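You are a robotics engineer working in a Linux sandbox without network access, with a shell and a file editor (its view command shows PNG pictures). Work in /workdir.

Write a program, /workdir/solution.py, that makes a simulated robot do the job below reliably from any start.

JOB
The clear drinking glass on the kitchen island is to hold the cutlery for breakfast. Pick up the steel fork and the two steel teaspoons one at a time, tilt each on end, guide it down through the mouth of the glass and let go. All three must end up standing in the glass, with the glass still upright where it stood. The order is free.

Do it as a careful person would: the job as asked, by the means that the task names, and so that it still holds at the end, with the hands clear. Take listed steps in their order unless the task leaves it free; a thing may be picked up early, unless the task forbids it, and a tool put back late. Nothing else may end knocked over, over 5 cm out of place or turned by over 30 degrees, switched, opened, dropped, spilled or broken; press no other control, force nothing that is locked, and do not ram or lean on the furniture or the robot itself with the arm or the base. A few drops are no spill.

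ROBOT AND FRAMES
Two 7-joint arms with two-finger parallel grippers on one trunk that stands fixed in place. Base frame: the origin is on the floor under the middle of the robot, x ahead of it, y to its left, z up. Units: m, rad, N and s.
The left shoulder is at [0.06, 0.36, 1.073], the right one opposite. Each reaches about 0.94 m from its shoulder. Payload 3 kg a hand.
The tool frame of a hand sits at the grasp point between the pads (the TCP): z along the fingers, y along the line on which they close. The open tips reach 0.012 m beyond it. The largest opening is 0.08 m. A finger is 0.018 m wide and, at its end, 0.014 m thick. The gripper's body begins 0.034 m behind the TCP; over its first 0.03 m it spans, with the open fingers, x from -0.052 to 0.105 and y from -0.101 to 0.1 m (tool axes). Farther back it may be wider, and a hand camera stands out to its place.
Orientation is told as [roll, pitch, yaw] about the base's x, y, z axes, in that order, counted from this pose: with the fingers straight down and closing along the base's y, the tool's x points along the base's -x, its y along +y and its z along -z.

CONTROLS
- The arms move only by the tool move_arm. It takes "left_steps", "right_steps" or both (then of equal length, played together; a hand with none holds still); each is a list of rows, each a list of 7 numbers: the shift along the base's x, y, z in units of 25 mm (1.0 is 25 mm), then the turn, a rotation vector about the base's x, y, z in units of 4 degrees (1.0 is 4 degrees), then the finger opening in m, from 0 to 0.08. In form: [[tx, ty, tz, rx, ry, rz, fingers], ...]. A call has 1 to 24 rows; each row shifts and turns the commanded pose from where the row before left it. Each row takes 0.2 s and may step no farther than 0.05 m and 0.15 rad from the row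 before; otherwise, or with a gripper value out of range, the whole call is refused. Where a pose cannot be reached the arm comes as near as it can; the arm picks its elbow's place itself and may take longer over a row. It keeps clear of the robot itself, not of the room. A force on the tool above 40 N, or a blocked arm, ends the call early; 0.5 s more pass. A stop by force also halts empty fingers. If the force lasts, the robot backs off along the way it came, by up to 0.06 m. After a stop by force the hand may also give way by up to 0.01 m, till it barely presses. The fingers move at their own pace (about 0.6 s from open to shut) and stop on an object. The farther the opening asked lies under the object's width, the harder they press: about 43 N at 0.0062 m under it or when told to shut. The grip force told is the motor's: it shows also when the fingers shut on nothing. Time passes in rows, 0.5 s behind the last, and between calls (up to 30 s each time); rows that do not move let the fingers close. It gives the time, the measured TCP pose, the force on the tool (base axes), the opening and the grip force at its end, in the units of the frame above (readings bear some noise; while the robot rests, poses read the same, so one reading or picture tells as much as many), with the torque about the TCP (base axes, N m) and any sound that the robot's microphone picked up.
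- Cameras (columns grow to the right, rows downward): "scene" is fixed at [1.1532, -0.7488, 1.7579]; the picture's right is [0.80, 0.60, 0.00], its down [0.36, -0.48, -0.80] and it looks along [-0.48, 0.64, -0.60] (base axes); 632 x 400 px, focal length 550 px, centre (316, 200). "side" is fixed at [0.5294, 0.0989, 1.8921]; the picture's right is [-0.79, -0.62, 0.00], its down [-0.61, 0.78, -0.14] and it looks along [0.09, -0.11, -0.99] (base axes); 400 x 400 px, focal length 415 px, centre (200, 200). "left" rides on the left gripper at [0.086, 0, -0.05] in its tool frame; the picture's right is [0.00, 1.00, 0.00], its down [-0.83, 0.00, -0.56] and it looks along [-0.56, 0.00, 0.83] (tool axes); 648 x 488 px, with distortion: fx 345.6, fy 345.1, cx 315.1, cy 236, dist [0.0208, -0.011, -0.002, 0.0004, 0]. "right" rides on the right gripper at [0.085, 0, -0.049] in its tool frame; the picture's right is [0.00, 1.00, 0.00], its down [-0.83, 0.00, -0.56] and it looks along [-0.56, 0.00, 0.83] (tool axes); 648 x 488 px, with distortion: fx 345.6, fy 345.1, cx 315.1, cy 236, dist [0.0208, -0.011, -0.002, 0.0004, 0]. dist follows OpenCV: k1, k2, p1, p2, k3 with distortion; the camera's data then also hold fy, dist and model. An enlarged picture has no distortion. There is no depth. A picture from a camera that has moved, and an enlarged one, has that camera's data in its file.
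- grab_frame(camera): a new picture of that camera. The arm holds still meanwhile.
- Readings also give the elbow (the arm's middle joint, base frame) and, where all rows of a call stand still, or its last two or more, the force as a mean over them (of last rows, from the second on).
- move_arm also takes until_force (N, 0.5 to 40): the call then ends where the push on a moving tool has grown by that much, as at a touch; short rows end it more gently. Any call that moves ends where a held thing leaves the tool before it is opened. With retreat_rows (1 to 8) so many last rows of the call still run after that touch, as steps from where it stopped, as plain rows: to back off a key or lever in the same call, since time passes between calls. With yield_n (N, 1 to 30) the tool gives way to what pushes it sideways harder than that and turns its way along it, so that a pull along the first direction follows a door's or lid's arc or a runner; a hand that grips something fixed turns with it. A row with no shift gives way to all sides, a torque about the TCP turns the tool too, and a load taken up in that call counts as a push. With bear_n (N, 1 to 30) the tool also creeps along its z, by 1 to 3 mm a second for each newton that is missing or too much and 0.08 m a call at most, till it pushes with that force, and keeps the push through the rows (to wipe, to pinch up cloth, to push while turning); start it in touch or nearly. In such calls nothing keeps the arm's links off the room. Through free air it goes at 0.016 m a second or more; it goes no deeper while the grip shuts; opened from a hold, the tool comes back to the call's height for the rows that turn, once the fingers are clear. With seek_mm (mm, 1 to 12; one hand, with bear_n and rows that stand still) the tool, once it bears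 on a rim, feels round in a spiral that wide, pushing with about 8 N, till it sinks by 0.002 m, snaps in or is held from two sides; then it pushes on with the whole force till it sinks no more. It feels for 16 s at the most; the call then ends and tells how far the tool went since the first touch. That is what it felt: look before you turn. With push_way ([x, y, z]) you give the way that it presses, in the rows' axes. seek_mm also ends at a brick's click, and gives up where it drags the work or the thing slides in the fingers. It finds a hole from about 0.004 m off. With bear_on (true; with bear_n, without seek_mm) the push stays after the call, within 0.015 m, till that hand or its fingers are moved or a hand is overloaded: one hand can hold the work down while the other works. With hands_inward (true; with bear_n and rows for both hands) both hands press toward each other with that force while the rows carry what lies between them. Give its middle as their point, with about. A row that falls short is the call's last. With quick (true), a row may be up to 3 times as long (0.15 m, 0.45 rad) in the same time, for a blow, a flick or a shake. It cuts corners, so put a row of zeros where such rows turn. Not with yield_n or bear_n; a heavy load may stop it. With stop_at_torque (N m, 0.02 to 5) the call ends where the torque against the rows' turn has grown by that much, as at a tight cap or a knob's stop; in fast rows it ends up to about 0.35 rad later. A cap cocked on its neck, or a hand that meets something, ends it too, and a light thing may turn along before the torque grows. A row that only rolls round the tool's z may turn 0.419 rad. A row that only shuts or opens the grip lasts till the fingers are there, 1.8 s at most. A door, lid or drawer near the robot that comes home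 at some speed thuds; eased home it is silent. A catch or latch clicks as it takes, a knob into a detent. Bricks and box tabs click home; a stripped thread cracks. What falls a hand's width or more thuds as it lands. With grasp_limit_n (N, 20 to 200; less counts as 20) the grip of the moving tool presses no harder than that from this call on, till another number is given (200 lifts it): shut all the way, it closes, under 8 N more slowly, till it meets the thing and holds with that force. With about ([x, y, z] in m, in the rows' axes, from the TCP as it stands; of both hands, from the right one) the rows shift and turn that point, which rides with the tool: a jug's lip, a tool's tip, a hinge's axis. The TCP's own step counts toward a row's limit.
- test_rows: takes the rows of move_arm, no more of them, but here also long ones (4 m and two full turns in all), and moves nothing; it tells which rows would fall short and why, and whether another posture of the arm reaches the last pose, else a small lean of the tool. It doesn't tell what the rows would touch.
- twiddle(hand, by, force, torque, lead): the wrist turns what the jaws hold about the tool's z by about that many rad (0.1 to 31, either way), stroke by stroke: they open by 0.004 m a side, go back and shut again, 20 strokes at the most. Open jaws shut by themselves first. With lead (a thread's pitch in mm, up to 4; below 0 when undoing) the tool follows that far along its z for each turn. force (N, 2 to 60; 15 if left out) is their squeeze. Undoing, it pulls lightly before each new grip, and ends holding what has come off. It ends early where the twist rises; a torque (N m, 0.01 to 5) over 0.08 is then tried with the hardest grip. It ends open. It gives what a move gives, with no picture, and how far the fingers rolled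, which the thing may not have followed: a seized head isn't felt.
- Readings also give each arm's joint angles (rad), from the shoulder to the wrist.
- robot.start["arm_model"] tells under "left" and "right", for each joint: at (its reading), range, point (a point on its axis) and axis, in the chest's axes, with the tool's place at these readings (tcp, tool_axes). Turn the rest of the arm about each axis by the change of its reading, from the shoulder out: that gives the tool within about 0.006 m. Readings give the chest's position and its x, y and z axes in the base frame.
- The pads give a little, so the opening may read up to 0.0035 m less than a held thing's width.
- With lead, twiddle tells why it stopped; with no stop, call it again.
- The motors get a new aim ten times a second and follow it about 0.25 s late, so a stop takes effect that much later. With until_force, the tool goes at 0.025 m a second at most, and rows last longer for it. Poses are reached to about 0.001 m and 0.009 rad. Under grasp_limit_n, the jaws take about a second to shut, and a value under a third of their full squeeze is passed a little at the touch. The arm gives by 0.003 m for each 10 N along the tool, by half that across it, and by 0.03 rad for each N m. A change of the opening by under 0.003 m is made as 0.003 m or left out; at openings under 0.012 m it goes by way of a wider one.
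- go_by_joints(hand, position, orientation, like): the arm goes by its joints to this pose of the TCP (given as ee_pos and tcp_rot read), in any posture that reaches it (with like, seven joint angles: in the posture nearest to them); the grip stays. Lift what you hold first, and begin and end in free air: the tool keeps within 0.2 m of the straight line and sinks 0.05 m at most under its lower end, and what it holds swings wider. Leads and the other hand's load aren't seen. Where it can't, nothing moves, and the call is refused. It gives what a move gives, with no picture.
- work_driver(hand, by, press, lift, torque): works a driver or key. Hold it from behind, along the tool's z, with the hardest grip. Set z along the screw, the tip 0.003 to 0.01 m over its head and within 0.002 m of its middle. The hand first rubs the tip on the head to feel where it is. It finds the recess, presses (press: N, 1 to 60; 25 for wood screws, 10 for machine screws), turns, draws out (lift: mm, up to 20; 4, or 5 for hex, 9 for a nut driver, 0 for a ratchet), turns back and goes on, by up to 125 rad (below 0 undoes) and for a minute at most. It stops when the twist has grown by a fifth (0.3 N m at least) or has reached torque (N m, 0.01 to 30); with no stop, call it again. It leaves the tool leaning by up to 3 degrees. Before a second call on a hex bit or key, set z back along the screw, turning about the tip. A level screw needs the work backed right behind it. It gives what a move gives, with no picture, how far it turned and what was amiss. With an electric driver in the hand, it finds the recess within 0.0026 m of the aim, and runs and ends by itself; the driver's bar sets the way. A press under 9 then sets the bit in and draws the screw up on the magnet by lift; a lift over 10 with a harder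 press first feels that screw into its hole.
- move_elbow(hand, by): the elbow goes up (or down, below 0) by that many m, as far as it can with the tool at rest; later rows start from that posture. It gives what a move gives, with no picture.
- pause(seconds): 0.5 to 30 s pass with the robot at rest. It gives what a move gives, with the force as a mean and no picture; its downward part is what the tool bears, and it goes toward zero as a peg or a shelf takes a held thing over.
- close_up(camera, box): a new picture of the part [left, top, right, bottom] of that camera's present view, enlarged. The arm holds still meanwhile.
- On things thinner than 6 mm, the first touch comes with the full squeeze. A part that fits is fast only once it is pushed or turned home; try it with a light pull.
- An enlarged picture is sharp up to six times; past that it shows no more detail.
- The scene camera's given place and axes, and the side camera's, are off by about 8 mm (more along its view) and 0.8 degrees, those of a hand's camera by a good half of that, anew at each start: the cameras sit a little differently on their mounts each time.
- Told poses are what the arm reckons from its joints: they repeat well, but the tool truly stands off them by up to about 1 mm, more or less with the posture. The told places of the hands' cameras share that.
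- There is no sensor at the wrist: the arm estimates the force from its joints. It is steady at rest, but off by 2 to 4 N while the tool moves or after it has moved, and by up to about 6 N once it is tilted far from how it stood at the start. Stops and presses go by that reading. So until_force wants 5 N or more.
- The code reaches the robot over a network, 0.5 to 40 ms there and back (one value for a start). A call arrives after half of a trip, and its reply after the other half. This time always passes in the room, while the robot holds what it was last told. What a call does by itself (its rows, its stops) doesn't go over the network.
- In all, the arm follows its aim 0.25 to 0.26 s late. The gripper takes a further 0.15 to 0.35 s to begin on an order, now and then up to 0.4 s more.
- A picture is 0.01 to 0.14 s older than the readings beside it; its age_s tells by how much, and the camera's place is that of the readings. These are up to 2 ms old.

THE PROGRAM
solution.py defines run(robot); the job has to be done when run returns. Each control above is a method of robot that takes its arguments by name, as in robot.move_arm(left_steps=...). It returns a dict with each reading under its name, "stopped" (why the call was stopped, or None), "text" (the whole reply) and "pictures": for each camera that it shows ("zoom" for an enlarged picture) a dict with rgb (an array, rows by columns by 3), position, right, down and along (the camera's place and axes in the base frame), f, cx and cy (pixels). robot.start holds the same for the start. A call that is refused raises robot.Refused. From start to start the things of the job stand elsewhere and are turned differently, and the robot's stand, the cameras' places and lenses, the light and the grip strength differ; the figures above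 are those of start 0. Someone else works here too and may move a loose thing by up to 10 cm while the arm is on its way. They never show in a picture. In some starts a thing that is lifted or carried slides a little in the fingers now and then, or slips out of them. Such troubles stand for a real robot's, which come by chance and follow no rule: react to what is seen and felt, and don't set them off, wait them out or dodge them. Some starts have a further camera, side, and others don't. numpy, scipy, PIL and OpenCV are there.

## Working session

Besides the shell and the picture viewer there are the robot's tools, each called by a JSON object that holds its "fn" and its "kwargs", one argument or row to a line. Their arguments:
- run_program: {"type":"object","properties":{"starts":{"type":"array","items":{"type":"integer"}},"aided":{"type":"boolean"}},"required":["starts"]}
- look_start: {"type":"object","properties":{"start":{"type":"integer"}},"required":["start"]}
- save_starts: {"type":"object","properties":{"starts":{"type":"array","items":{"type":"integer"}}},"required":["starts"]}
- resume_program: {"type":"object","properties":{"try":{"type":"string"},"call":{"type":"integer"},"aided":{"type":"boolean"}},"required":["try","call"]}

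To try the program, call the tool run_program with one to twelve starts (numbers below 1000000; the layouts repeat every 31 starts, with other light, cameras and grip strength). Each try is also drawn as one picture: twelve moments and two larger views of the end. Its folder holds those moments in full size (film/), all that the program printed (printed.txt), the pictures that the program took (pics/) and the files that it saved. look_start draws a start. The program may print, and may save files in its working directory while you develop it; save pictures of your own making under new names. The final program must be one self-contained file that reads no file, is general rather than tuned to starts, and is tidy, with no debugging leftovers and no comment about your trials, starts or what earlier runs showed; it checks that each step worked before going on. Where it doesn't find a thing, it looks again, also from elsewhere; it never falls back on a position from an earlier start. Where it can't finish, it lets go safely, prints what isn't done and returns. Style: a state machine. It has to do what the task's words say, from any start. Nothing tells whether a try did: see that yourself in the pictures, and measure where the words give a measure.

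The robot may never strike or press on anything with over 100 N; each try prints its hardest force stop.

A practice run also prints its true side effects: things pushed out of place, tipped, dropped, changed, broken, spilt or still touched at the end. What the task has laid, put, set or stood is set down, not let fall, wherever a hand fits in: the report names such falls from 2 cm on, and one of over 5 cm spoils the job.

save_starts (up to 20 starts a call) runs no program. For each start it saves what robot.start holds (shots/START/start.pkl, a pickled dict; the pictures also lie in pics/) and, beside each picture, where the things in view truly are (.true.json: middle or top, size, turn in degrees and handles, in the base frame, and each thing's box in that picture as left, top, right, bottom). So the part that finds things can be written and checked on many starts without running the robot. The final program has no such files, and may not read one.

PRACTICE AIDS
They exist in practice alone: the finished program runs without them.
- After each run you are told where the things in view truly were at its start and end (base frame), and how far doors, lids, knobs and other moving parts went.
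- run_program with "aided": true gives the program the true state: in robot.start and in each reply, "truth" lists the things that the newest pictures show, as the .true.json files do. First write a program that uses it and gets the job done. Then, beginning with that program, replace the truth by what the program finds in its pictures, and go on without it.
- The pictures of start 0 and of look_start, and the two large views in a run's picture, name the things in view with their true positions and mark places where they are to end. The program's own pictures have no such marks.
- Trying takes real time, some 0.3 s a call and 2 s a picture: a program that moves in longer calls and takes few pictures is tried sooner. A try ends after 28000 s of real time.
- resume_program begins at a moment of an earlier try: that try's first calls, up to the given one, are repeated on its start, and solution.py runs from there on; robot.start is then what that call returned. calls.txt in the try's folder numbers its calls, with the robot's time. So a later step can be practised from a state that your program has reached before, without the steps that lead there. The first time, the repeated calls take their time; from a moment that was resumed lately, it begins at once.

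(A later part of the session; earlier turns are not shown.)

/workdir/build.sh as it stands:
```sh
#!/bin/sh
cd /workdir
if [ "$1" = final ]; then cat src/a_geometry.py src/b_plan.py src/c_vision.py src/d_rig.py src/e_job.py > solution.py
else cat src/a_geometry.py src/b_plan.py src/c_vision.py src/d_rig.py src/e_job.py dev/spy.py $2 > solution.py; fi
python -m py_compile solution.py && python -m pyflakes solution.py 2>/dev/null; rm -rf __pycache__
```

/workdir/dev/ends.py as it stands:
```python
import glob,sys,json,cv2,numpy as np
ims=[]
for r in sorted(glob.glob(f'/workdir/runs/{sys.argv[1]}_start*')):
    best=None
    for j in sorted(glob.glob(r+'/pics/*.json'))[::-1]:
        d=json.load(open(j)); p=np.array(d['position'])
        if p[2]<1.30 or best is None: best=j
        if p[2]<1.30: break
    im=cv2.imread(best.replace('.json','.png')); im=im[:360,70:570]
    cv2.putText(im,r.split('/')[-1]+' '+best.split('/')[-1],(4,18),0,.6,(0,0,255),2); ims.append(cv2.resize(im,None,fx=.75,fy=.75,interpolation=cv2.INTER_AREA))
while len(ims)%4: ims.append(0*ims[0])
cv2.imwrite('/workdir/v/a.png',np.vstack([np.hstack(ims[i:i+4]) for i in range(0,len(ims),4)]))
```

View /workdir/v/a.png

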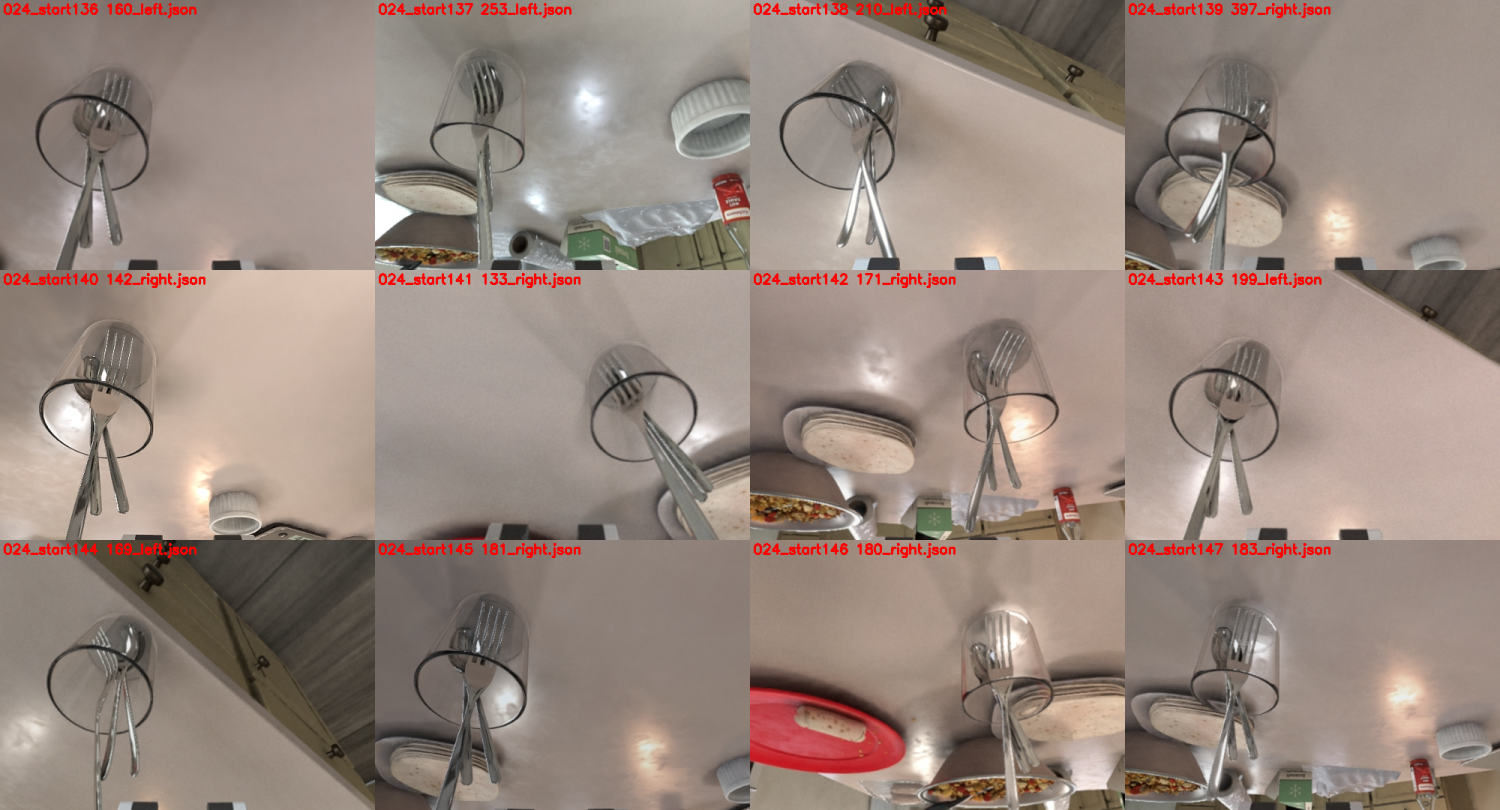

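View /workdir/runs/024_start139/film.png

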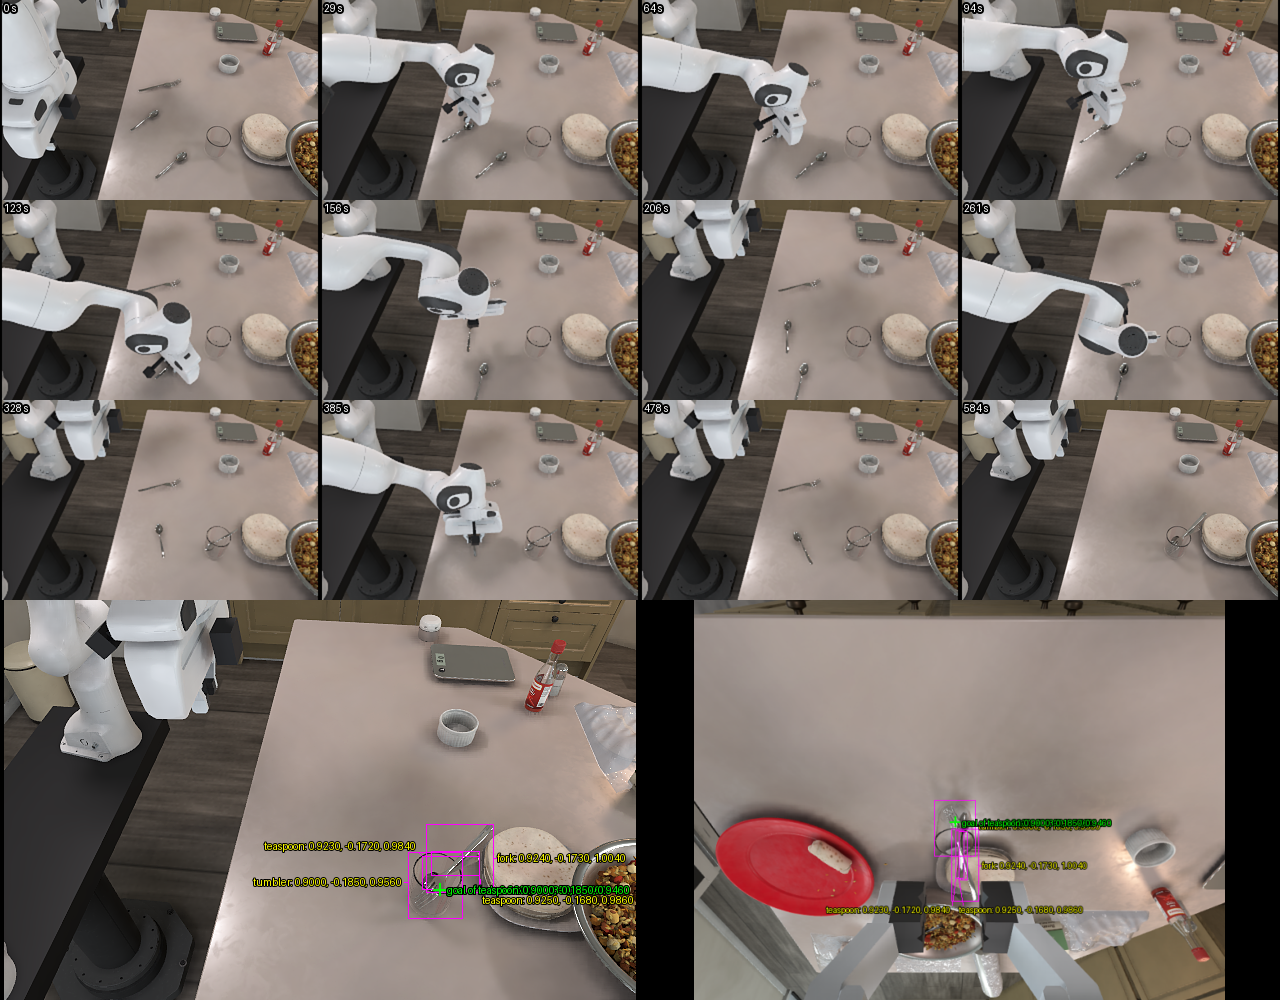

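```bash
cd /workdir && cp solution.py /workdir/dev/final_024.py && printf "JOINTS=True\n" > dev/x.py && ./build.sh dev dev/x.py; md5sum dev/final_024.py
```

```text
7e08177968af3b57afa2921927d10407  dev/final_024.py
```

{"fn": "run_program", "kwargs": {
  "starts": [139,138],
  "aided": true
}}

```text
start 139: the program ran to its end; ended at 251 s after 172 calls; force stops 0; side effects: none; picture: runs/025_start139/film.png
truly, at the start (base frame, m): fork middle [0.676, 0.112, 0.921], turned 21.0 degrees; tumbler middle [0.9, -0.185, 0.956], turned 175.0 degrees; teaspoon middle [0.751, -0.261, 0.917], turned 45.0 degrees; teaspoon middle [0.636, -0.083, 0.917], turned 46.0 degrees
truly, at the end (base frame, m): fork middle [0.925, -0.179, 1.004], turned -167.0 degrees; tumbler middle [0.9, -0.185, 0.956], turned 176.0 degrees; teaspoon middle [0.928, -0.187, 0.986], turned -165.0 degrees; teaspoon middle [0.928, -0.175, 0.987], turned -141.0 degrees
truly, parts that move: island middle top drawer slides from 0 (shut) to 360 (open) mm: 0 at the start, 0 to 0 on the way, 0 at the end; island middle second drawer slides from 0 (shut) to 360 (open) mm: 0 at the start, 0 to 0 on the way, 0 at the end; island right drawer slides from 0 (shut) to 360 (open) mm: 0 at the start, 0 to 0 on the way, 0 at the end
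The teaspoon slipped out of the fingers.
Done: the fork and both teaspoons stand in the glass.

start 138: the program ran to its end; ended at 416 s after 263 calls; force stops 0; side effects: none; picture: runs/025_start138/film.png
truly, at the start (base frame, m): fork middle [0.718, 0.206, 0.921], turned -97.0 degrees; tumbler middle [0.691, 0.026, 0.956], turned -125.0 degrees; teaspoon middle [0.857, -0.24, 0.917], turned 112.0 degrees; teaspoon middle [0.699, -0.132, 0.917], turned 112.0 degrees
truly, at the end (base frame, m): fork middle [0.706, -0.004, 1.0], turned 128.0 degrees; tumbler middle [0.691, 0.026, 0.956], turned -125.0 degrees; teaspoon middle [0.701, 0.036, 0.979], turned -152.0 degrees; teaspoon middle [0.706, 0.028, 0.978], turned -144.0 degrees
truly, parts that move: island middle top drawer slides from 0 (shut) to 360 (open) mm: 0 at the start, 0 to 0 on the way, 0 at the end; island right drawer slides from 0 (shut) to 360 (open) mm: 0 at the start, 0 to 0 on the way, 0 at the end; island middle second drawer slides from 0 (shut) to 360 (open) mm: 0 at the start, 0 to 0 on the way, 0 at the end; island left drawer slides from 0 (shut) to 360 (open) mm: 0 at the start, 0 to 0 on the way, 0 at the end
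The teaspoon slipped out of the fingers.
The teaspoon slipped out of the fingers.
The teaspoon slipped out of the fingers.
The teaspoon slipped out of the fingers.
The fork slipped out of the fingers.
Done: the fork and both teaspoons stand in the glass.
```

```bash
cd /workdir && cp dev/final_024.py solution.py && md5sum solution.py && for r in 025_start139 025_start138; do echo == $r; grep -B3 "held thing left" runs/$r/log.txt | sed 's/J=.*ik=\[[^]]*\]//; s/F=\[[^]]*\]//; s/  */ /g' | cut -c1-150; done
cd dev && python - <<'EOF'
import glob,cv2,numpy as np
r='/workdir/runs/024_start139/pics/'
ims=[]
for n in (20,38,64,84,105,130,153,178,200,234,258,277,301,322,345):
    im=cv2.imread(r+f'{n:03d}_right.png')[40:,130:510]; cv2.putText(im,str(n),(4,24),0,.8,(0,0,255),2); ims.append(cv2.resize(im,None,fx=.7,fy=.7,interpolation=cv2.INTER_AREA))
cv2.imwrite('/workdir/v/a.png',np.vstack([np.hstack(ims[i:i+5]) for i in range(0,15,5)]))
EOF
```

```text
7e08177968af3b57afa2921927d10407  solution.py
== 025_start139
 [93] t=131.7 r move n=1 [ 0.715 -0.3066 0.925 ] h=81 l=34 r=-0 gap=6.7 | teas in tool [15 0 19] pitch 34 
 [94] t=132.8 r move n=3 [ 0.7147 -0.3063 0.9552] h=81 l=34 r=-0 gap=6.7 | teas in tool [14 0 19] pitch 36 
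STATE carry 
 [96] t=136.2 r move n=13 [ 0.7577 -0.2415 1.0168] h=123 l=10 r=0 gap=0.0 STOP in row 11 (right hand): the held thing left the tool; the commanded pos
== 025_start138
 [70] t=109.8 r move n=1 [ 0.7655 -0.2654 0.9247] h=99 l=34 r=0 gap=6.7 | teas in tool [15 -1 20] pitch 34 
 [71] t=110.9 r move n=3 [ 0.7654 -0.2652 0.9544] h=99 l=34 r=0 gap=6.7 | teas in tool [15 -1 19] pitch 34 
STATE carry 
 [73] t=113.6 r move n=23 [ 0.7505 -0.2003 1.0079] h=132 l=23 r=0 gap=0.0 STOP in row 7 (right hand): the held thing left the tool; the commanded pose
--
 [90] t=142.4 r move n=11 [ 0.7661 -0.2299 0.9246] h=127 l=34 r=-0 gap=28.2 STOP in row 10 (right hand): the force on the tool changed by as much as w
 [91] t=143.1 r move n=1 [ 0.7662 -0.2299 0.9246] h=127 l=34 r=-0 gap=28.2 
 [92] t=144.2 r move n=1 [ 0.7662 -0.2299 0.9246] h=127 l=34 r=-0 gap=6.4 | teas in tool [15 0 20] pitch 34 
 [93] t=145.3 r move n=3 [ 0.7662 -0.2298 0.9548] h=127 l=34 r=0 gap=0.0 | teas in tool [-3 0 43] pitch 34 STOP in row 3 (right hand): the held thing 
--
 [110] t=175.8 r move n=11 [ 0.7682 -0.2303 0.9246] h=128 l=34 r=0 gap=28.2 STOP in row 9 (right hand): the force on the tool changed by as much as wa
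 [111] t=176.5 r move n=1 [ 0.7682 -0.2302 0.9246] h=128 l=34 r=0 gap=28.2 
 [112] t=177.6 r move n=1 [ 0.7682 -0.2301 0.9248] h=129 l=34 r=0 gap=6.7 | teas in tool [15 0 19] pitch 34 
 [113] t=178.9 r move n=3 [ 0.7676 -0.2305 0.9548] h=128 l=34 r=0 gap=0.0 | teas in tool [-8 0 40] pitch 34 STOP in row 3 (right hand): the held thing
--
 [132] t=212.3 r move n=1 [ 0.772 -0.2375 0.9245] h=128 l=34 r=0 gap=6.7 | teas in tool [16 0 20] pitch 34 
 [133] t=213.4 r move n=3 [ 0.7722 -0.2373 0.9554] h=128 l=34 r=0 gap=6.7 | teas in tool [16 1 20] pitch 34 
STATE carry 
 [135] t=216.8 r move n=19 [ 0.74 -0.1287 1.0478] h=174 l=13 r=0 gap=0.0 STOP in row 11 (right hand): the held thing left the tool; the commanded pose
--
 [202] t=328.2 l move n=1 [0.721 0.2302 0.9253] h=-97 l=34 r=0 gap=7.7 | fork in tool [18 0 17] pitch 34 
 [203] t=329.3 l move n=3 [0.7205 0.23 0.9557] h=-97 l=34 r=-0 gap=7.7 | fork in tool [17 1 17] pitch 34 
STATE carry 
 [205] t=334.2 l move n=23 [0.712 0.1191 1.0833] h=176 l=4 r=-0 gap=0.0 STOP in row 19 (left hand): the held thing left the tool; the commanded pose i
```

View /workdir/v/a.png

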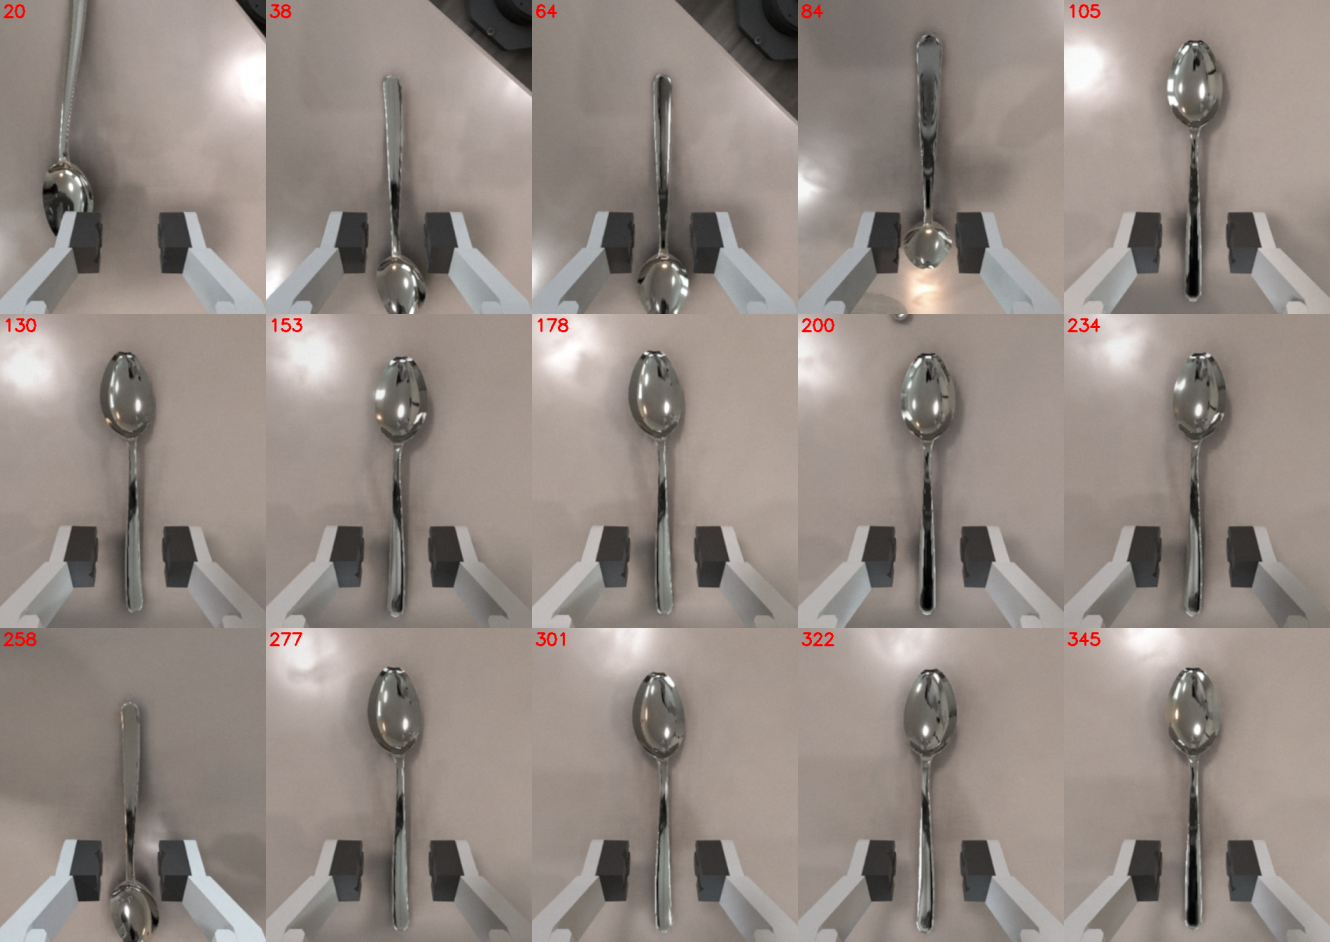

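```bash
cd /workdir && md5sum solution.py runs/024_start136/solution.py && python - <<'EOF'
import ast,collections
src=open('/workdir/solution.py').read(); t=ast.parse(src)
used=collections.Counter(n.id for n in ast.walk(t) if isinstance(n,ast.Name) and isinstance(n.ctx,ast.Load))+collections.Counter(n.attr for n in ast.walk(t) if isinstance(n,ast.Attribute) and isinstance(n.ctx,ast.Load))
names=[]
for n in ast.walk(t):
    if isinstance(n,(ast.FunctionDef,ast.ClassDef)): names.append(n.name)
    elif isinstance(n,(ast.Import,ast.ImportFrom)): names+=[a.asname or a.name for a in n.names]
    elif isinstance(n,ast.Name) and isinstance(n.ctx,ast.Store): names.append(n.id)
    elif isinstance(n,ast.Attribute) and isinstance(n.ctx,ast.Store): names.append(n.attr)
print('never read:',sorted({n for n in names if not used[n]}))
EOF
```

```text
7e08177968af3b57afa2921927d10407  solution.py
7e08177968af3b57afa2921927d10407  runs/024_start136/solution.py
never read: ['_', '__init__']
```

{"fn": "run_program", "kwargs": {
  "starts": [148,149,150,151,152,153,154,155,156,157,158,159],
  "aided": false
}}

```text
start 148: the program ran to its end; ended at 230 s after 154 calls; force stops 0; side effects: none; picture: runs/026_start148/film.png
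truly, at the start (base frame, m): fork middle [0.744, 0.181, 0.921], turned 40.0 degrees; tumbler middle [0.943, -0.142, 0.956], turned 44.0 degrees; teaspoon middle [0.733, -0.194, 0.917], turned -159.0 degrees; teaspoon middle [0.615, -0.118, 0.917], turned -88.0 degrees
truly, at the end (base frame, m): fork middle [0.966, -0.108, 1.016], turned -129.0 degrees; tumbler middle [0.943, -0.142, 0.956], turned 44.0 degrees; teaspoon middle [0.967, -0.131, 0.984], turned -108.0 degrees; teaspoon middle [0.953, -0.125, 0.979], turned -106.0 degrees
truly, parts that move: island middle top drawer slides from 0 (shut) to 360 (open) mm: 0 at the start, 0 to 0 on the way, 0 at the end; island right drawer slides from 0 (shut) to 360 (open) mm: 0 at the start, 0 to 0 on the way, 0 at the end; island middle second drawer slides from 0 (shut) to 360 (open) mm: 0 at the start, 0 to 0 on the way, 0 at the end; island left drawer slides from 0 (shut) to 360 (open) mm: 0 at the start, 0 to 0 on the way, 0 at the end
The teaspoon slipped out of the fingers.
Done: the fork and both teaspoons stand in the glass.

start 149: the program ran to its end; ended at 287 s after 176 calls; force stops 0; side effects: none; picture: runs/026_start149/film.png
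truly, at the start (base frame, m): fork middle [0.743, 0.149, 0.921], turned -168.0 degrees; tumbler middle [0.85, 0.036, 0.956], turned 136.0 degrees; teaspoon middle [0.687, -0.166, 0.917], turned 5.0 degrees; teaspoon middle [0.653, -0.041, 0.917], turned -76.0 degrees
truly, at the end (base frame, m): fork middle [0.877, 0.041, 1.003], turned -169.0 degrees; tumbler middle [0.85, 0.036, 0.956], turned 136.0 degrees; teaspoon middle [0.876, 0.046, 0.984], turned 151.0 degrees; teaspoon middle [0.877, 0.035, 0.984], turned 129.0 degrees
truly, parts that move: island middle top drawer slides from 0 (shut) to 360 (open) mm: 0 at the start, 0 to 0 on the way, 0 at the end; island middle second drawer slides from 0 (shut) to 360 (open) mm: 0 at the start, 0 to 0 on the way, 0 at the end; island right drawer slides from 0 (shut) to 360 (open) mm: 0 at the start, 0 to 0 on the way, 0 at the end; island left drawer slides from 0 (shut) to 360 (open) mm: 0 at the start, 0 to 0 on the way, 0 at the end
The teaspoon slipped out of the fingers.
Done: the fork and both teaspoons stand in the glass.

start 150: the program ran to its end; ended at 196 s after 126 calls; force stops 0; side effects: none; picture: runs/026_start150/film.png
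truly, at the start (base frame, m): fork middle [0.715, 0.13, 0.921], turned -74.0 degrees; tumbler middle [0.85, 0.1, 0.956], turned 25.0 degrees; teaspoon middle [0.735, -0.325, 0.917], turned -6.0 degrees; teaspoon middle [0.581, -0.286, 0.917], turned -145.0 degrees
truly, at the end (base frame, m): fork middle [0.873, 0.111, 1.004], turned -156.0 degrees; tumbler middle [0.85, 0.1, 0.956], turned 25.0 degrees; teaspoon middle [0.871, 0.118, 0.985], turned -105.0 degrees; teaspoon middle [0.877, 0.108, 0.985], turned -137.0 degrees
truly, parts that move: kitchen scale tare button slides from 0 (shut) to 2 (open) mm: -0 at the start, -0 to -0 on the way, -0 at the end; island middle top drawer slides from 0 (shut) to 360 (open) mm: 0 at the start, 0 to 0 on the way, 0 at the end; island right drawer slides from 0 (shut) to 360 (open) mm: 0 at the start, 0 to 0 on the way, 0 at the end; island left drawer slides from 0 (shut) to 360 (open) mm: 0 at the start, 0 to 0 on the way, 0 at the end; island middle second drawer slides from 0 (shut) to 360 (open) mm: 0 at the start, 0 to 0 on the way, 0 at the end
Done: the fork and both teaspoons stand in the glass.

start 151: the program ran to its end; ended at 164 s after 109 calls; force stops 0; side effects: none; picture: runs/026_start151/film.png
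truly, at the start (base frame, m): fork middle [0.782, 0.047, 0.921], turned -1.0 degrees; tumbler middle [0.899, -0.242, 0.956], turned -96.0 degrees; teaspoon middle [0.735, -0.341, 0.917], turned 4.0 degrees; teaspoon middle [0.631, -0.191, 0.917], turned -83.0 degrees
truly, at the end (base frame, m): fork middle [0.923, -0.239, 1.005], turned -171.0 degrees; tumbler middle [0.899, -0.242, 0.956], turned -96.0 degrees; teaspoon middle [0.924, -0.231, 0.986], turned -172.0 degrees; teaspoon middle [0.928, -0.236, 0.987], turned 171.0 degrees
truly, parts that move: island right drawer slides from 0 (shut) to 360 (open) mm: 0 at the start, 0 to 0 on the way, 0 at the end; island middle top drawer slides from 0 (shut) to 360 (open) mm: 0 at the start, 0 to 0 on the way, 0 at the end; island middle second drawer slides from 0 (shut) to 360 (open) mm: 0 at the start, 0 to 0 on the way, 0 at the end
Done: the fork and both teaspoons stand in the glass.

start 152: the program ran to its end; ended at 152 s after 109 calls; force stops 0; side effects: none; picture: runs/026_start152/film.png
truly, at the start (base frame, m): fork middle [0.596, 0.234, 0.921], turned -137.0 degrees; tumbler middle [0.861, -0.056, 0.956], turned 156.0 degrees; teaspoon middle [0.668, -0.208, 0.917], turned 76.0 degrees; teaspoon middle [0.568, -0.108, 0.917], turned 114.0 degrees
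truly, at the end (base frame, m): fork middle [0.888, -0.055, 1.003], turned -176.0 degrees; tumbler middle [0.861, -0.056, 0.956], turned 156.0 degrees; teaspoon middle [0.89, -0.05, 0.986], turned -115.0 degrees; teaspoon middle [0.886, -0.049, 0.984], turned -112.0 degrees
truly, parts that move: island middle top drawer slides from 0 (shut) to 360 (open) mm: 0 at the start, 0 to 0 on the way, 0 at the end; island right drawer slides from 0 (shut) to 360 (open) mm: 0 at the start, 0 to 0 on the way, 0 at the end; island middle second drawer slides from 0 (shut) to 360 (open) mm: 0 at the start, 0 to 0 on the way, 0 at the end; island left drawer slides from 0 (shut) to 360 (open) mm: 0 at the start, 0 to 0 on the way, 0 at the end
Done: the fork and both teaspoons stand in the glass.

start 153: the program ran to its end; ended at 317 s after 201 calls; force stops 0; side effects: none; picture: runs/026_start153/film.png
truly, at the start (base frame, m): fork middle [0.754, 0.108, 0.921], turned 164.0 degrees; tumbler middle [0.941, -0.212, 0.956], turned -83.0 degrees; teaspoon middle [0.703, -0.119, 0.917], turned -38.0 degrees; teaspoon middle [0.674, -0.247, 0.917], turned 166.0 degrees
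truly, at the end (base frame, m): fork middle [0.967, -0.202, 1.002], turned -156.0 degrees; tumbler middle [0.941, -0.212, 0.956], turned -83.0 degrees; teaspoon middle [0.965, -0.198, 0.984], turned 161.0 degrees; teaspoon middle [0.968, -0.208, 0.984], turned 140.0 degrees
truly, parts that move: island right drawer slides from 0 (shut) to 360 (open) mm: 0 at the start, 0 to 0 on the way, 0 at the end; island middle top drawer slides from 0 (shut) to 360 (open) mm: 0 at the start, 0 to 0 on the way, 0 at the end; island middle second drawer slides from 0 (shut) to 360 (open) mm: 0 at the start, 0 to 0 on the way, 0 at the end
The fork slipped out of the fingers.
The fork slipped out of the fingers.
The fork slipped out of the fingers.
Done: the fork and both teaspoons stand in the glass.

start 154: the program ran to its end; ended at 159 s after 108 calls; force stops 0; side effects: none; picture: runs/026_start154/film.png
truly, at the start (base frame, m): fork middle [0.745, 0.243, 0.921], turned 13.0 degrees; tumbler middle [0.866, 0.154, 0.956], turned 175.0 degrees; teaspoon middle [0.724, -0.034, 0.917], turned -118.0 degrees; teaspoon middle [0.612, -0.15, 0.917], turned -90.0 degrees
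truly, at the end (base frame, m): fork middle [0.889, 0.139, 1.003], turned 145.0 degrees; tumbler middle [0.866, 0.154, 0.956], turned 175.0 degrees; teaspoon middle [0.886, 0.134, 0.984], turned -176.0 degrees; teaspoon middle [0.891, 0.144, 0.984], turned -153.0 degrees
truly, parts that move: island middle top drawer slides from 0 (shut) to 360 (open) mm: 0 at the start, 0 to 0 on the way, 0 at the end; kitchen scale tare button slides from 0 (shut) to 2 (open) mm: -0 at the start, -0 to -0 on the way, -0 at the end; island right drawer slides from 0 (shut) to 360 (open) mm: 0 at the start, 0 to 0 on the way, 0 at the end; island middle second drawer slides from 0 (shut) to 360 (open) mm: 0 at the start, 0 to 0 on the way, 0 at the end; island left drawer slides from 0 (shut) to 360 (open) mm: 0 at the start, 0 to 0 on the way, 0 at the end
Done: the fork and both teaspoons stand in the glass.

start 155: the program ran to its end; ended at 273 s after 165 calls; force stops 0; side effects: none; picture: runs/026_start155/film.png
truly, at the start (base frame, m): fork middle [0.767, 0.208, 0.921], turned -32.0 degrees; tumbler middle [0.77, 0.041, 0.956], turned 151.0 degrees; teaspoon middle [0.793, -0.056, 0.917], turned -166.0 degrees; teaspoon middle [0.619, -0.174, 0.917], turned 99.0 degrees
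truly, at the end (base frame, m): fork middle [0.795, 0.052, 1.003], turned -153.0 degrees; tumbler middle [0.77, 0.041, 0.956], turned 151.0 degrees; teaspoon middle [0.779, 0.062, 0.983], turned -68.0 degrees; teaspoon middle [0.802, 0.049, 0.99], turned 155.0 degrees
truly, parts that move: island middle top drawer slides from 0 (shut) to 360 (open) mm: 0 at the start, 0 to 0 on the way, 0 at the end; island right drawer slides from 0 (shut) to 360 (open) mm: 0 at the start, 0 to 0 on the way, 0 at the end; island middle second drawer slides from 0 (shut) to 360 (open) mm: 0 at the start, 0 to 0 on the way, 0 at the end; island left drawer slides from 0 (shut) to 360 (open) mm: 0 at the start, 0 to 0 on the way, 0 at the end; kitchen scale tare button slides from 0 (shut) to 2 (open) mm: -0 at the start, -0 to -0 on the way, -0 at the end
The teaspoon slipped out of the fingers.
Done: the fork and both teaspoons stand in the glass.

start 156: the program ran to its end; ended at 231 s after 140 calls; force stops 0; side effects: none; picture: runs/026_start156/film.png
truly, at the start (base frame, m): fork middle [0.66, 0.225, 0.921], turned 68.0 degrees; tumbler middle [0.9, -0.035, 0.956], turned -106.0 degrees; teaspoon middle [0.698, -0.055, 0.917], turned -161.0 degrees; teaspoon middle [0.628, -0.216, 0.917], turned 14.0 degrees
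truly, at the end (base frame, m): fork middle [0.92, -0.015, 1.002], turned -136.0 degrees; tumbler middle [0.9, -0.035, 0.956], turned -106.0 degrees; teaspoon middle [0.919, -0.015, 0.985], turned 178.0 degrees; teaspoon middle [0.924, -0.024, 0.984], turned 153.0 degrees
truly, parts that move: island middle top drawer slides from 0 (shut) to 360 (open) mm: 0 at the start, 0 to 0 on the way, 0 at the end; island right drawer slides from 0 (shut) to 360 (open) mm: 0 at the start, 0 to 0 on the way, 0 at the end; island middle second drawer slides from 0 (shut) to 360 (open) mm: 0 at the start, 0 to 0 on the way, 0 at the end; island left drawer slides from 0 (shut) to 360 (open) mm: 0 at the start, 0 to 0 on the way, 0 at the end
Done: the fork and both teaspoons stand in the glass.

start 157: the program ran to its end; ended at 202 s after 122 calls; force stops 0; side effects: none; picture: runs/026_start157/film.png
truly, at the start (base frame, m): fork middle [0.725, 0.055, 0.921], turned 24.0 degrees; tumbler middle [0.877, -0.115, 0.956], turned 105.0 degrees; teaspoon middle [0.812, -0.299, 0.917], turned 70.0 degrees; teaspoon middle [0.707, -0.103, 0.917], turned -17.0 degrees
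truly, at the end (base frame, m): fork middle [0.904, -0.115, 1.003], turned 178.0 degrees; tumbler middle [0.877, -0.115, 0.956], turned 105.0 degrees; teaspoon middle [0.904, -0.121, 0.984], turned -143.0 degrees; teaspoon middle [0.903, -0.11, 0.984], turned -120.0 degrees
truly, parts that move: island middle top drawer slides from 0 (shut) to 360 (open) mm: 0 at the start, 0 to 0 on the way, 0 at the end; island middle second drawer slides from 0 (shut) to 360 (open) mm: 0 at the start, 0 to 0 on the way, 0 at the end; island right drawer slides from 0 (shut) to 360 (open) mm: 0 at the start, 0 to 0 on the way, 0 at the end
Done: the fork and both teaspoons stand in the glass.

start 158: the program ran to its end; ended at 193 s after 135 calls; force stops 0; side effects: none; picture: runs/026_start158/film.png
truly, at the start (base frame, m): fork middle [0.776, 0.209, 0.921], turned 25.0 degrees; tumbler middle [0.869, 0.038, 0.956], turned -176.0 degrees; teaspoon middle [0.687, -0.004, 0.917], turned -82.0 degrees; teaspoon middle [0.639, -0.145, 0.917], turned -161.0 degrees
truly, at the end (base frame, m): fork middle [0.887, 0.019, 1.004], turned 133.0 degrees; tumbler middle [0.869, 0.038, 0.956], turned -176.0 degrees; teaspoon middle [0.882, 0.013, 0.984], turned 167.0 degrees; teaspoon middle [0.888, 0.021, 0.985], turned 84.0 degrees
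truly, parts that move: island middle top drawer slides from 0 (shut) to 360 (open) mm: 0 at the start, 0 to 0 on the way, 0 at the end; island middle second drawer slides from 0 (shut) to 360 (open) mm: 0 at the start, 0 to 0 on the way, 0 at the end; island right drawer slides from 0 (shut) to 360 (open) mm: 0 at the start, 0 to 0 on the way, 0 at the end; island left drawer slides from 0 (shut) to 360 (open) mm: 0 at the start, 0 to 0 on the way, 0 at the end
The teaspoon slipped out of the fingers.
Done: the fork and both teaspoons stand in the glass.

start 159: the program ran to its end; ended at 350 s after 218 calls; force stops 0; side effects: none; picture: runs/026_start159/film.png
truly, at the start (base frame, m): fork middle [0.75, 0.185, 0.921], turned -41.0 degrees; tumbler middle [0.837, -0.146, 0.956], turned 136.0 degrees; teaspoon middle [0.697, -0.251, 0.917], turned 14.0 degrees; teaspoon middle [0.647, -0.119, 0.917], turned -52.0 degrees
truly, at the end (base frame, m): fork middle [0.836, -0.147, 1.016], turned -170.0 degrees; tumbler middle [0.837, -0.146, 0.956], turned 136.0 degrees; teaspoon middle [0.855, -0.143, 0.982], turned -169.0 degrees; teaspoon middle [0.86, -0.142, 0.983], turned -170.0 degrees
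truly, parts that move: island middle top drawer slides from 0 (shut) to 360 (open) mm: 0 at the start, 0 to 0 on the way, 0 at the end; island middle second drawer slides from 0 (shut) to 360 (open) mm: 0 at the start, 0 to 0 on the way, 0 at the end; island right drawer slides from 0 (shut) to 360 (open) mm: 0 at the start, 0 to 0 on the way, 0 at the end; kitchen scale tare button slides from 0 (shut) to 2 (open) mm: -0 at the start, -0 to -0 on the way, -0 at the end; island left drawer slides from 0 (shut) to 360 (open) mm: 0 at the start, 0 to 0 on the way, 0 at the end
The fork slipped out of the fingers.
The fork slipped out of the fingers.
The fork slipped out of the fingers.
The fork slipped out of the fingers.
Done: the fork and both teaspoons stand in the glass.
```

```bash
cd /workdir/dev && python ends.py 026 && python - <<'EOF'
import cv2,glob,numpy as np
r='/workdir/runs/026_start148/'
film=cv2.imread(r+'film.png'); last=cv2.imread(sorted(glob.glob(r+'film/*.png'))[-1]); ps=sorted(glob.glob(r+'pics/*.png'))[-4:]
print(last.shape,ps)
ims=[cv2.resize(i,(648,488)) for i in [last]+[cv2.imread(p) for p in ps[1:]]]
cv2.imwrite('/workdir/v/b.png',np.vstack([np.hstack(ims[:2]),np.hstack(ims[2:])]))
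EOF
grep -c slipped ../runs/02[46]_start*/printed.txt | grep -v ":0"
```

```text
(400, 640, 3) ['/workdir/runs/026_start148/pics/168_right.png', '/workdir/runs/026_start148/pics/175_right.png', '/workdir/runs/026_start148/pics/180_left.png', '/workdir/runs/026_start148/pics/181_right.png']
../runs/024_start137/printed.txt:3
../runs/024_start138/printed.txt:1
../runs/024_start139/printed.txt:9
../runs/024_start142/printed.txt:2
../runs/024_start144/printed.txt:1
../runs/026_start148/printed.txt:1
../runs/026_start149/printed.txt:1
../runs/026_start153/printed.txt:3
../runs/026_start155/printed.txt:1
../runs/026_start158/printed.txt:1
../runs/026_start159/printed.txt:4
```

View /workdir/v/a.png

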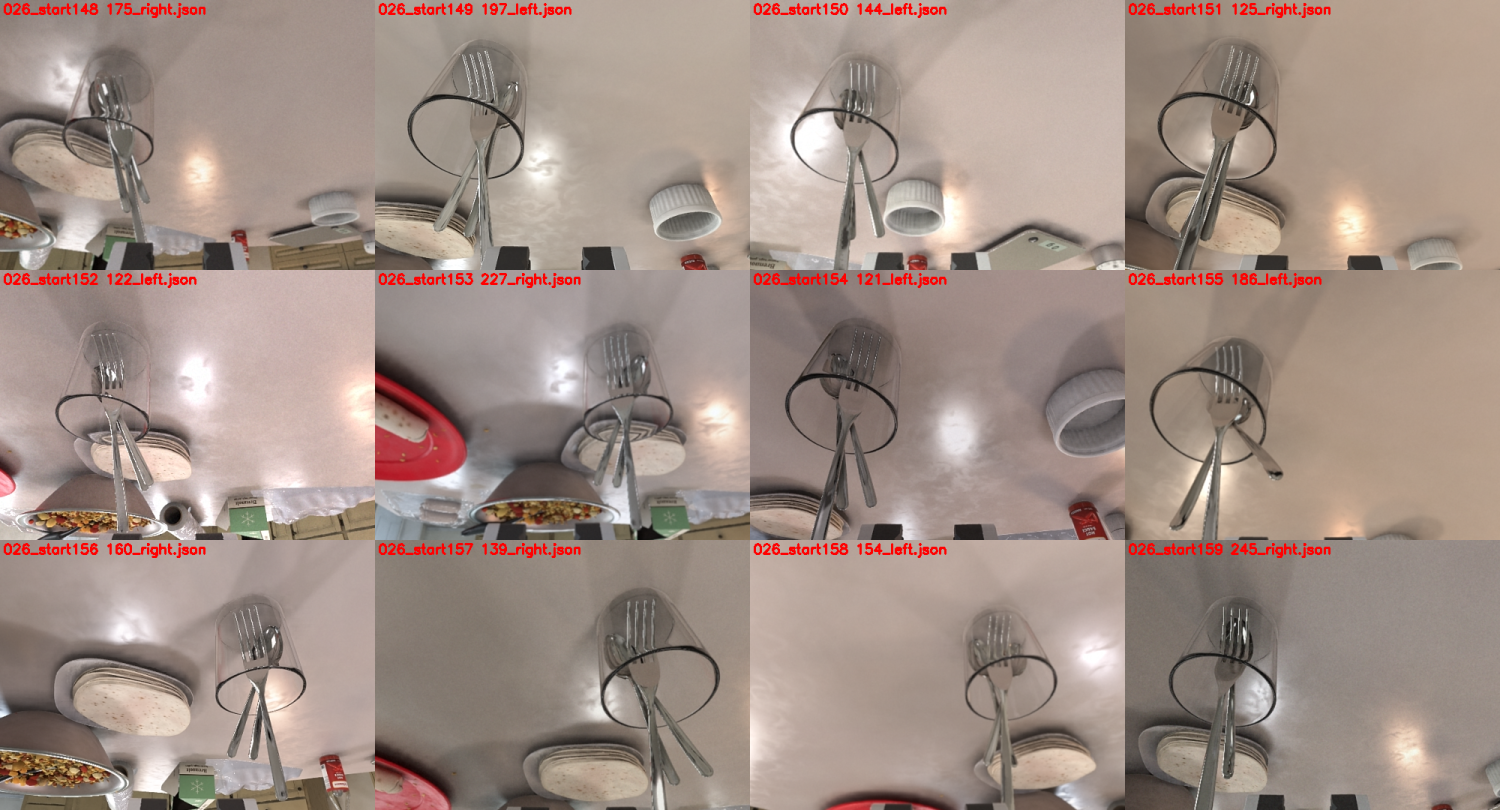

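View /workdir/v/b.png

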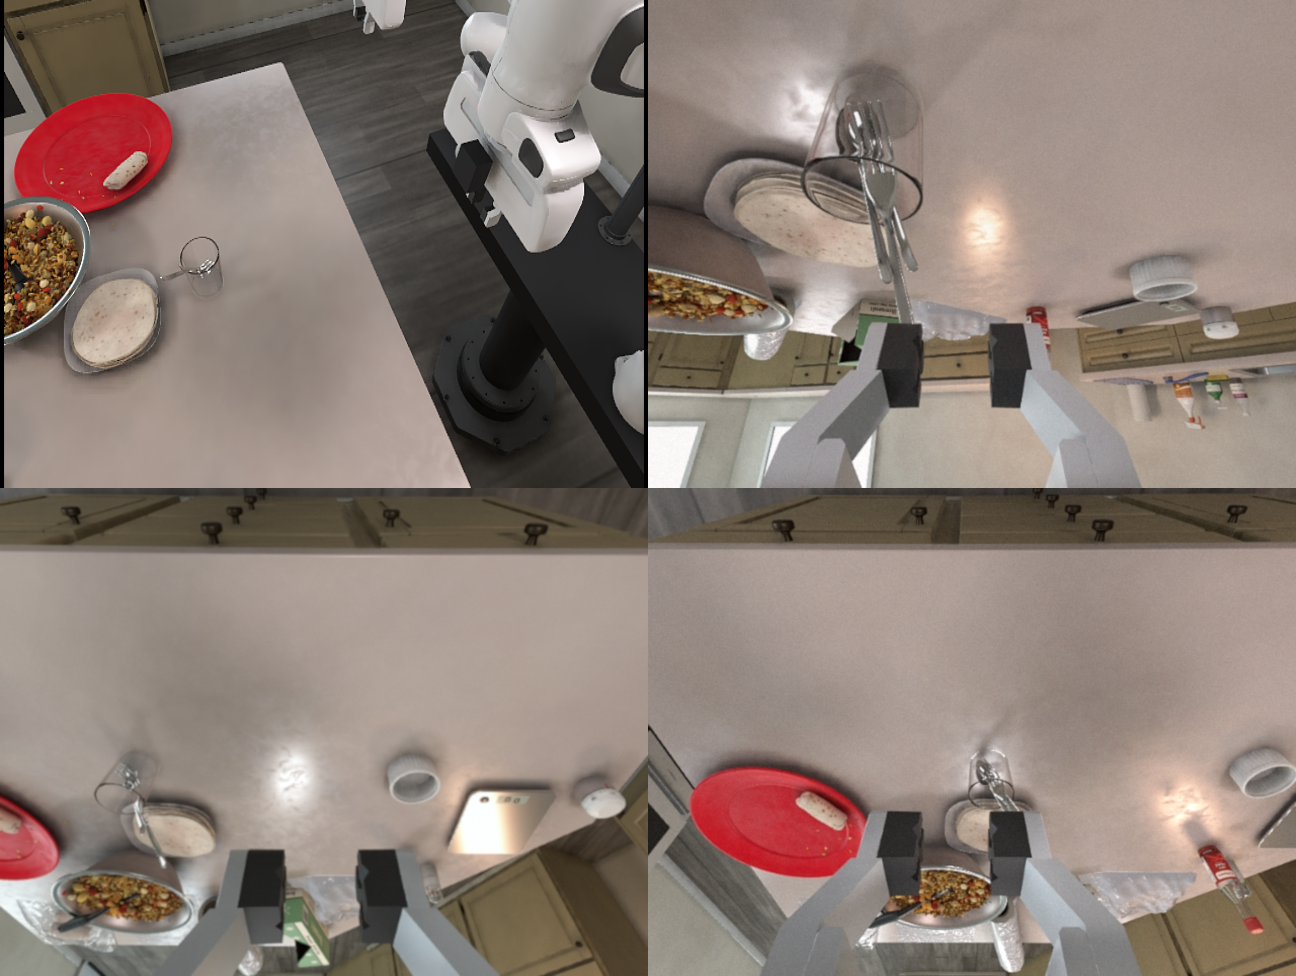

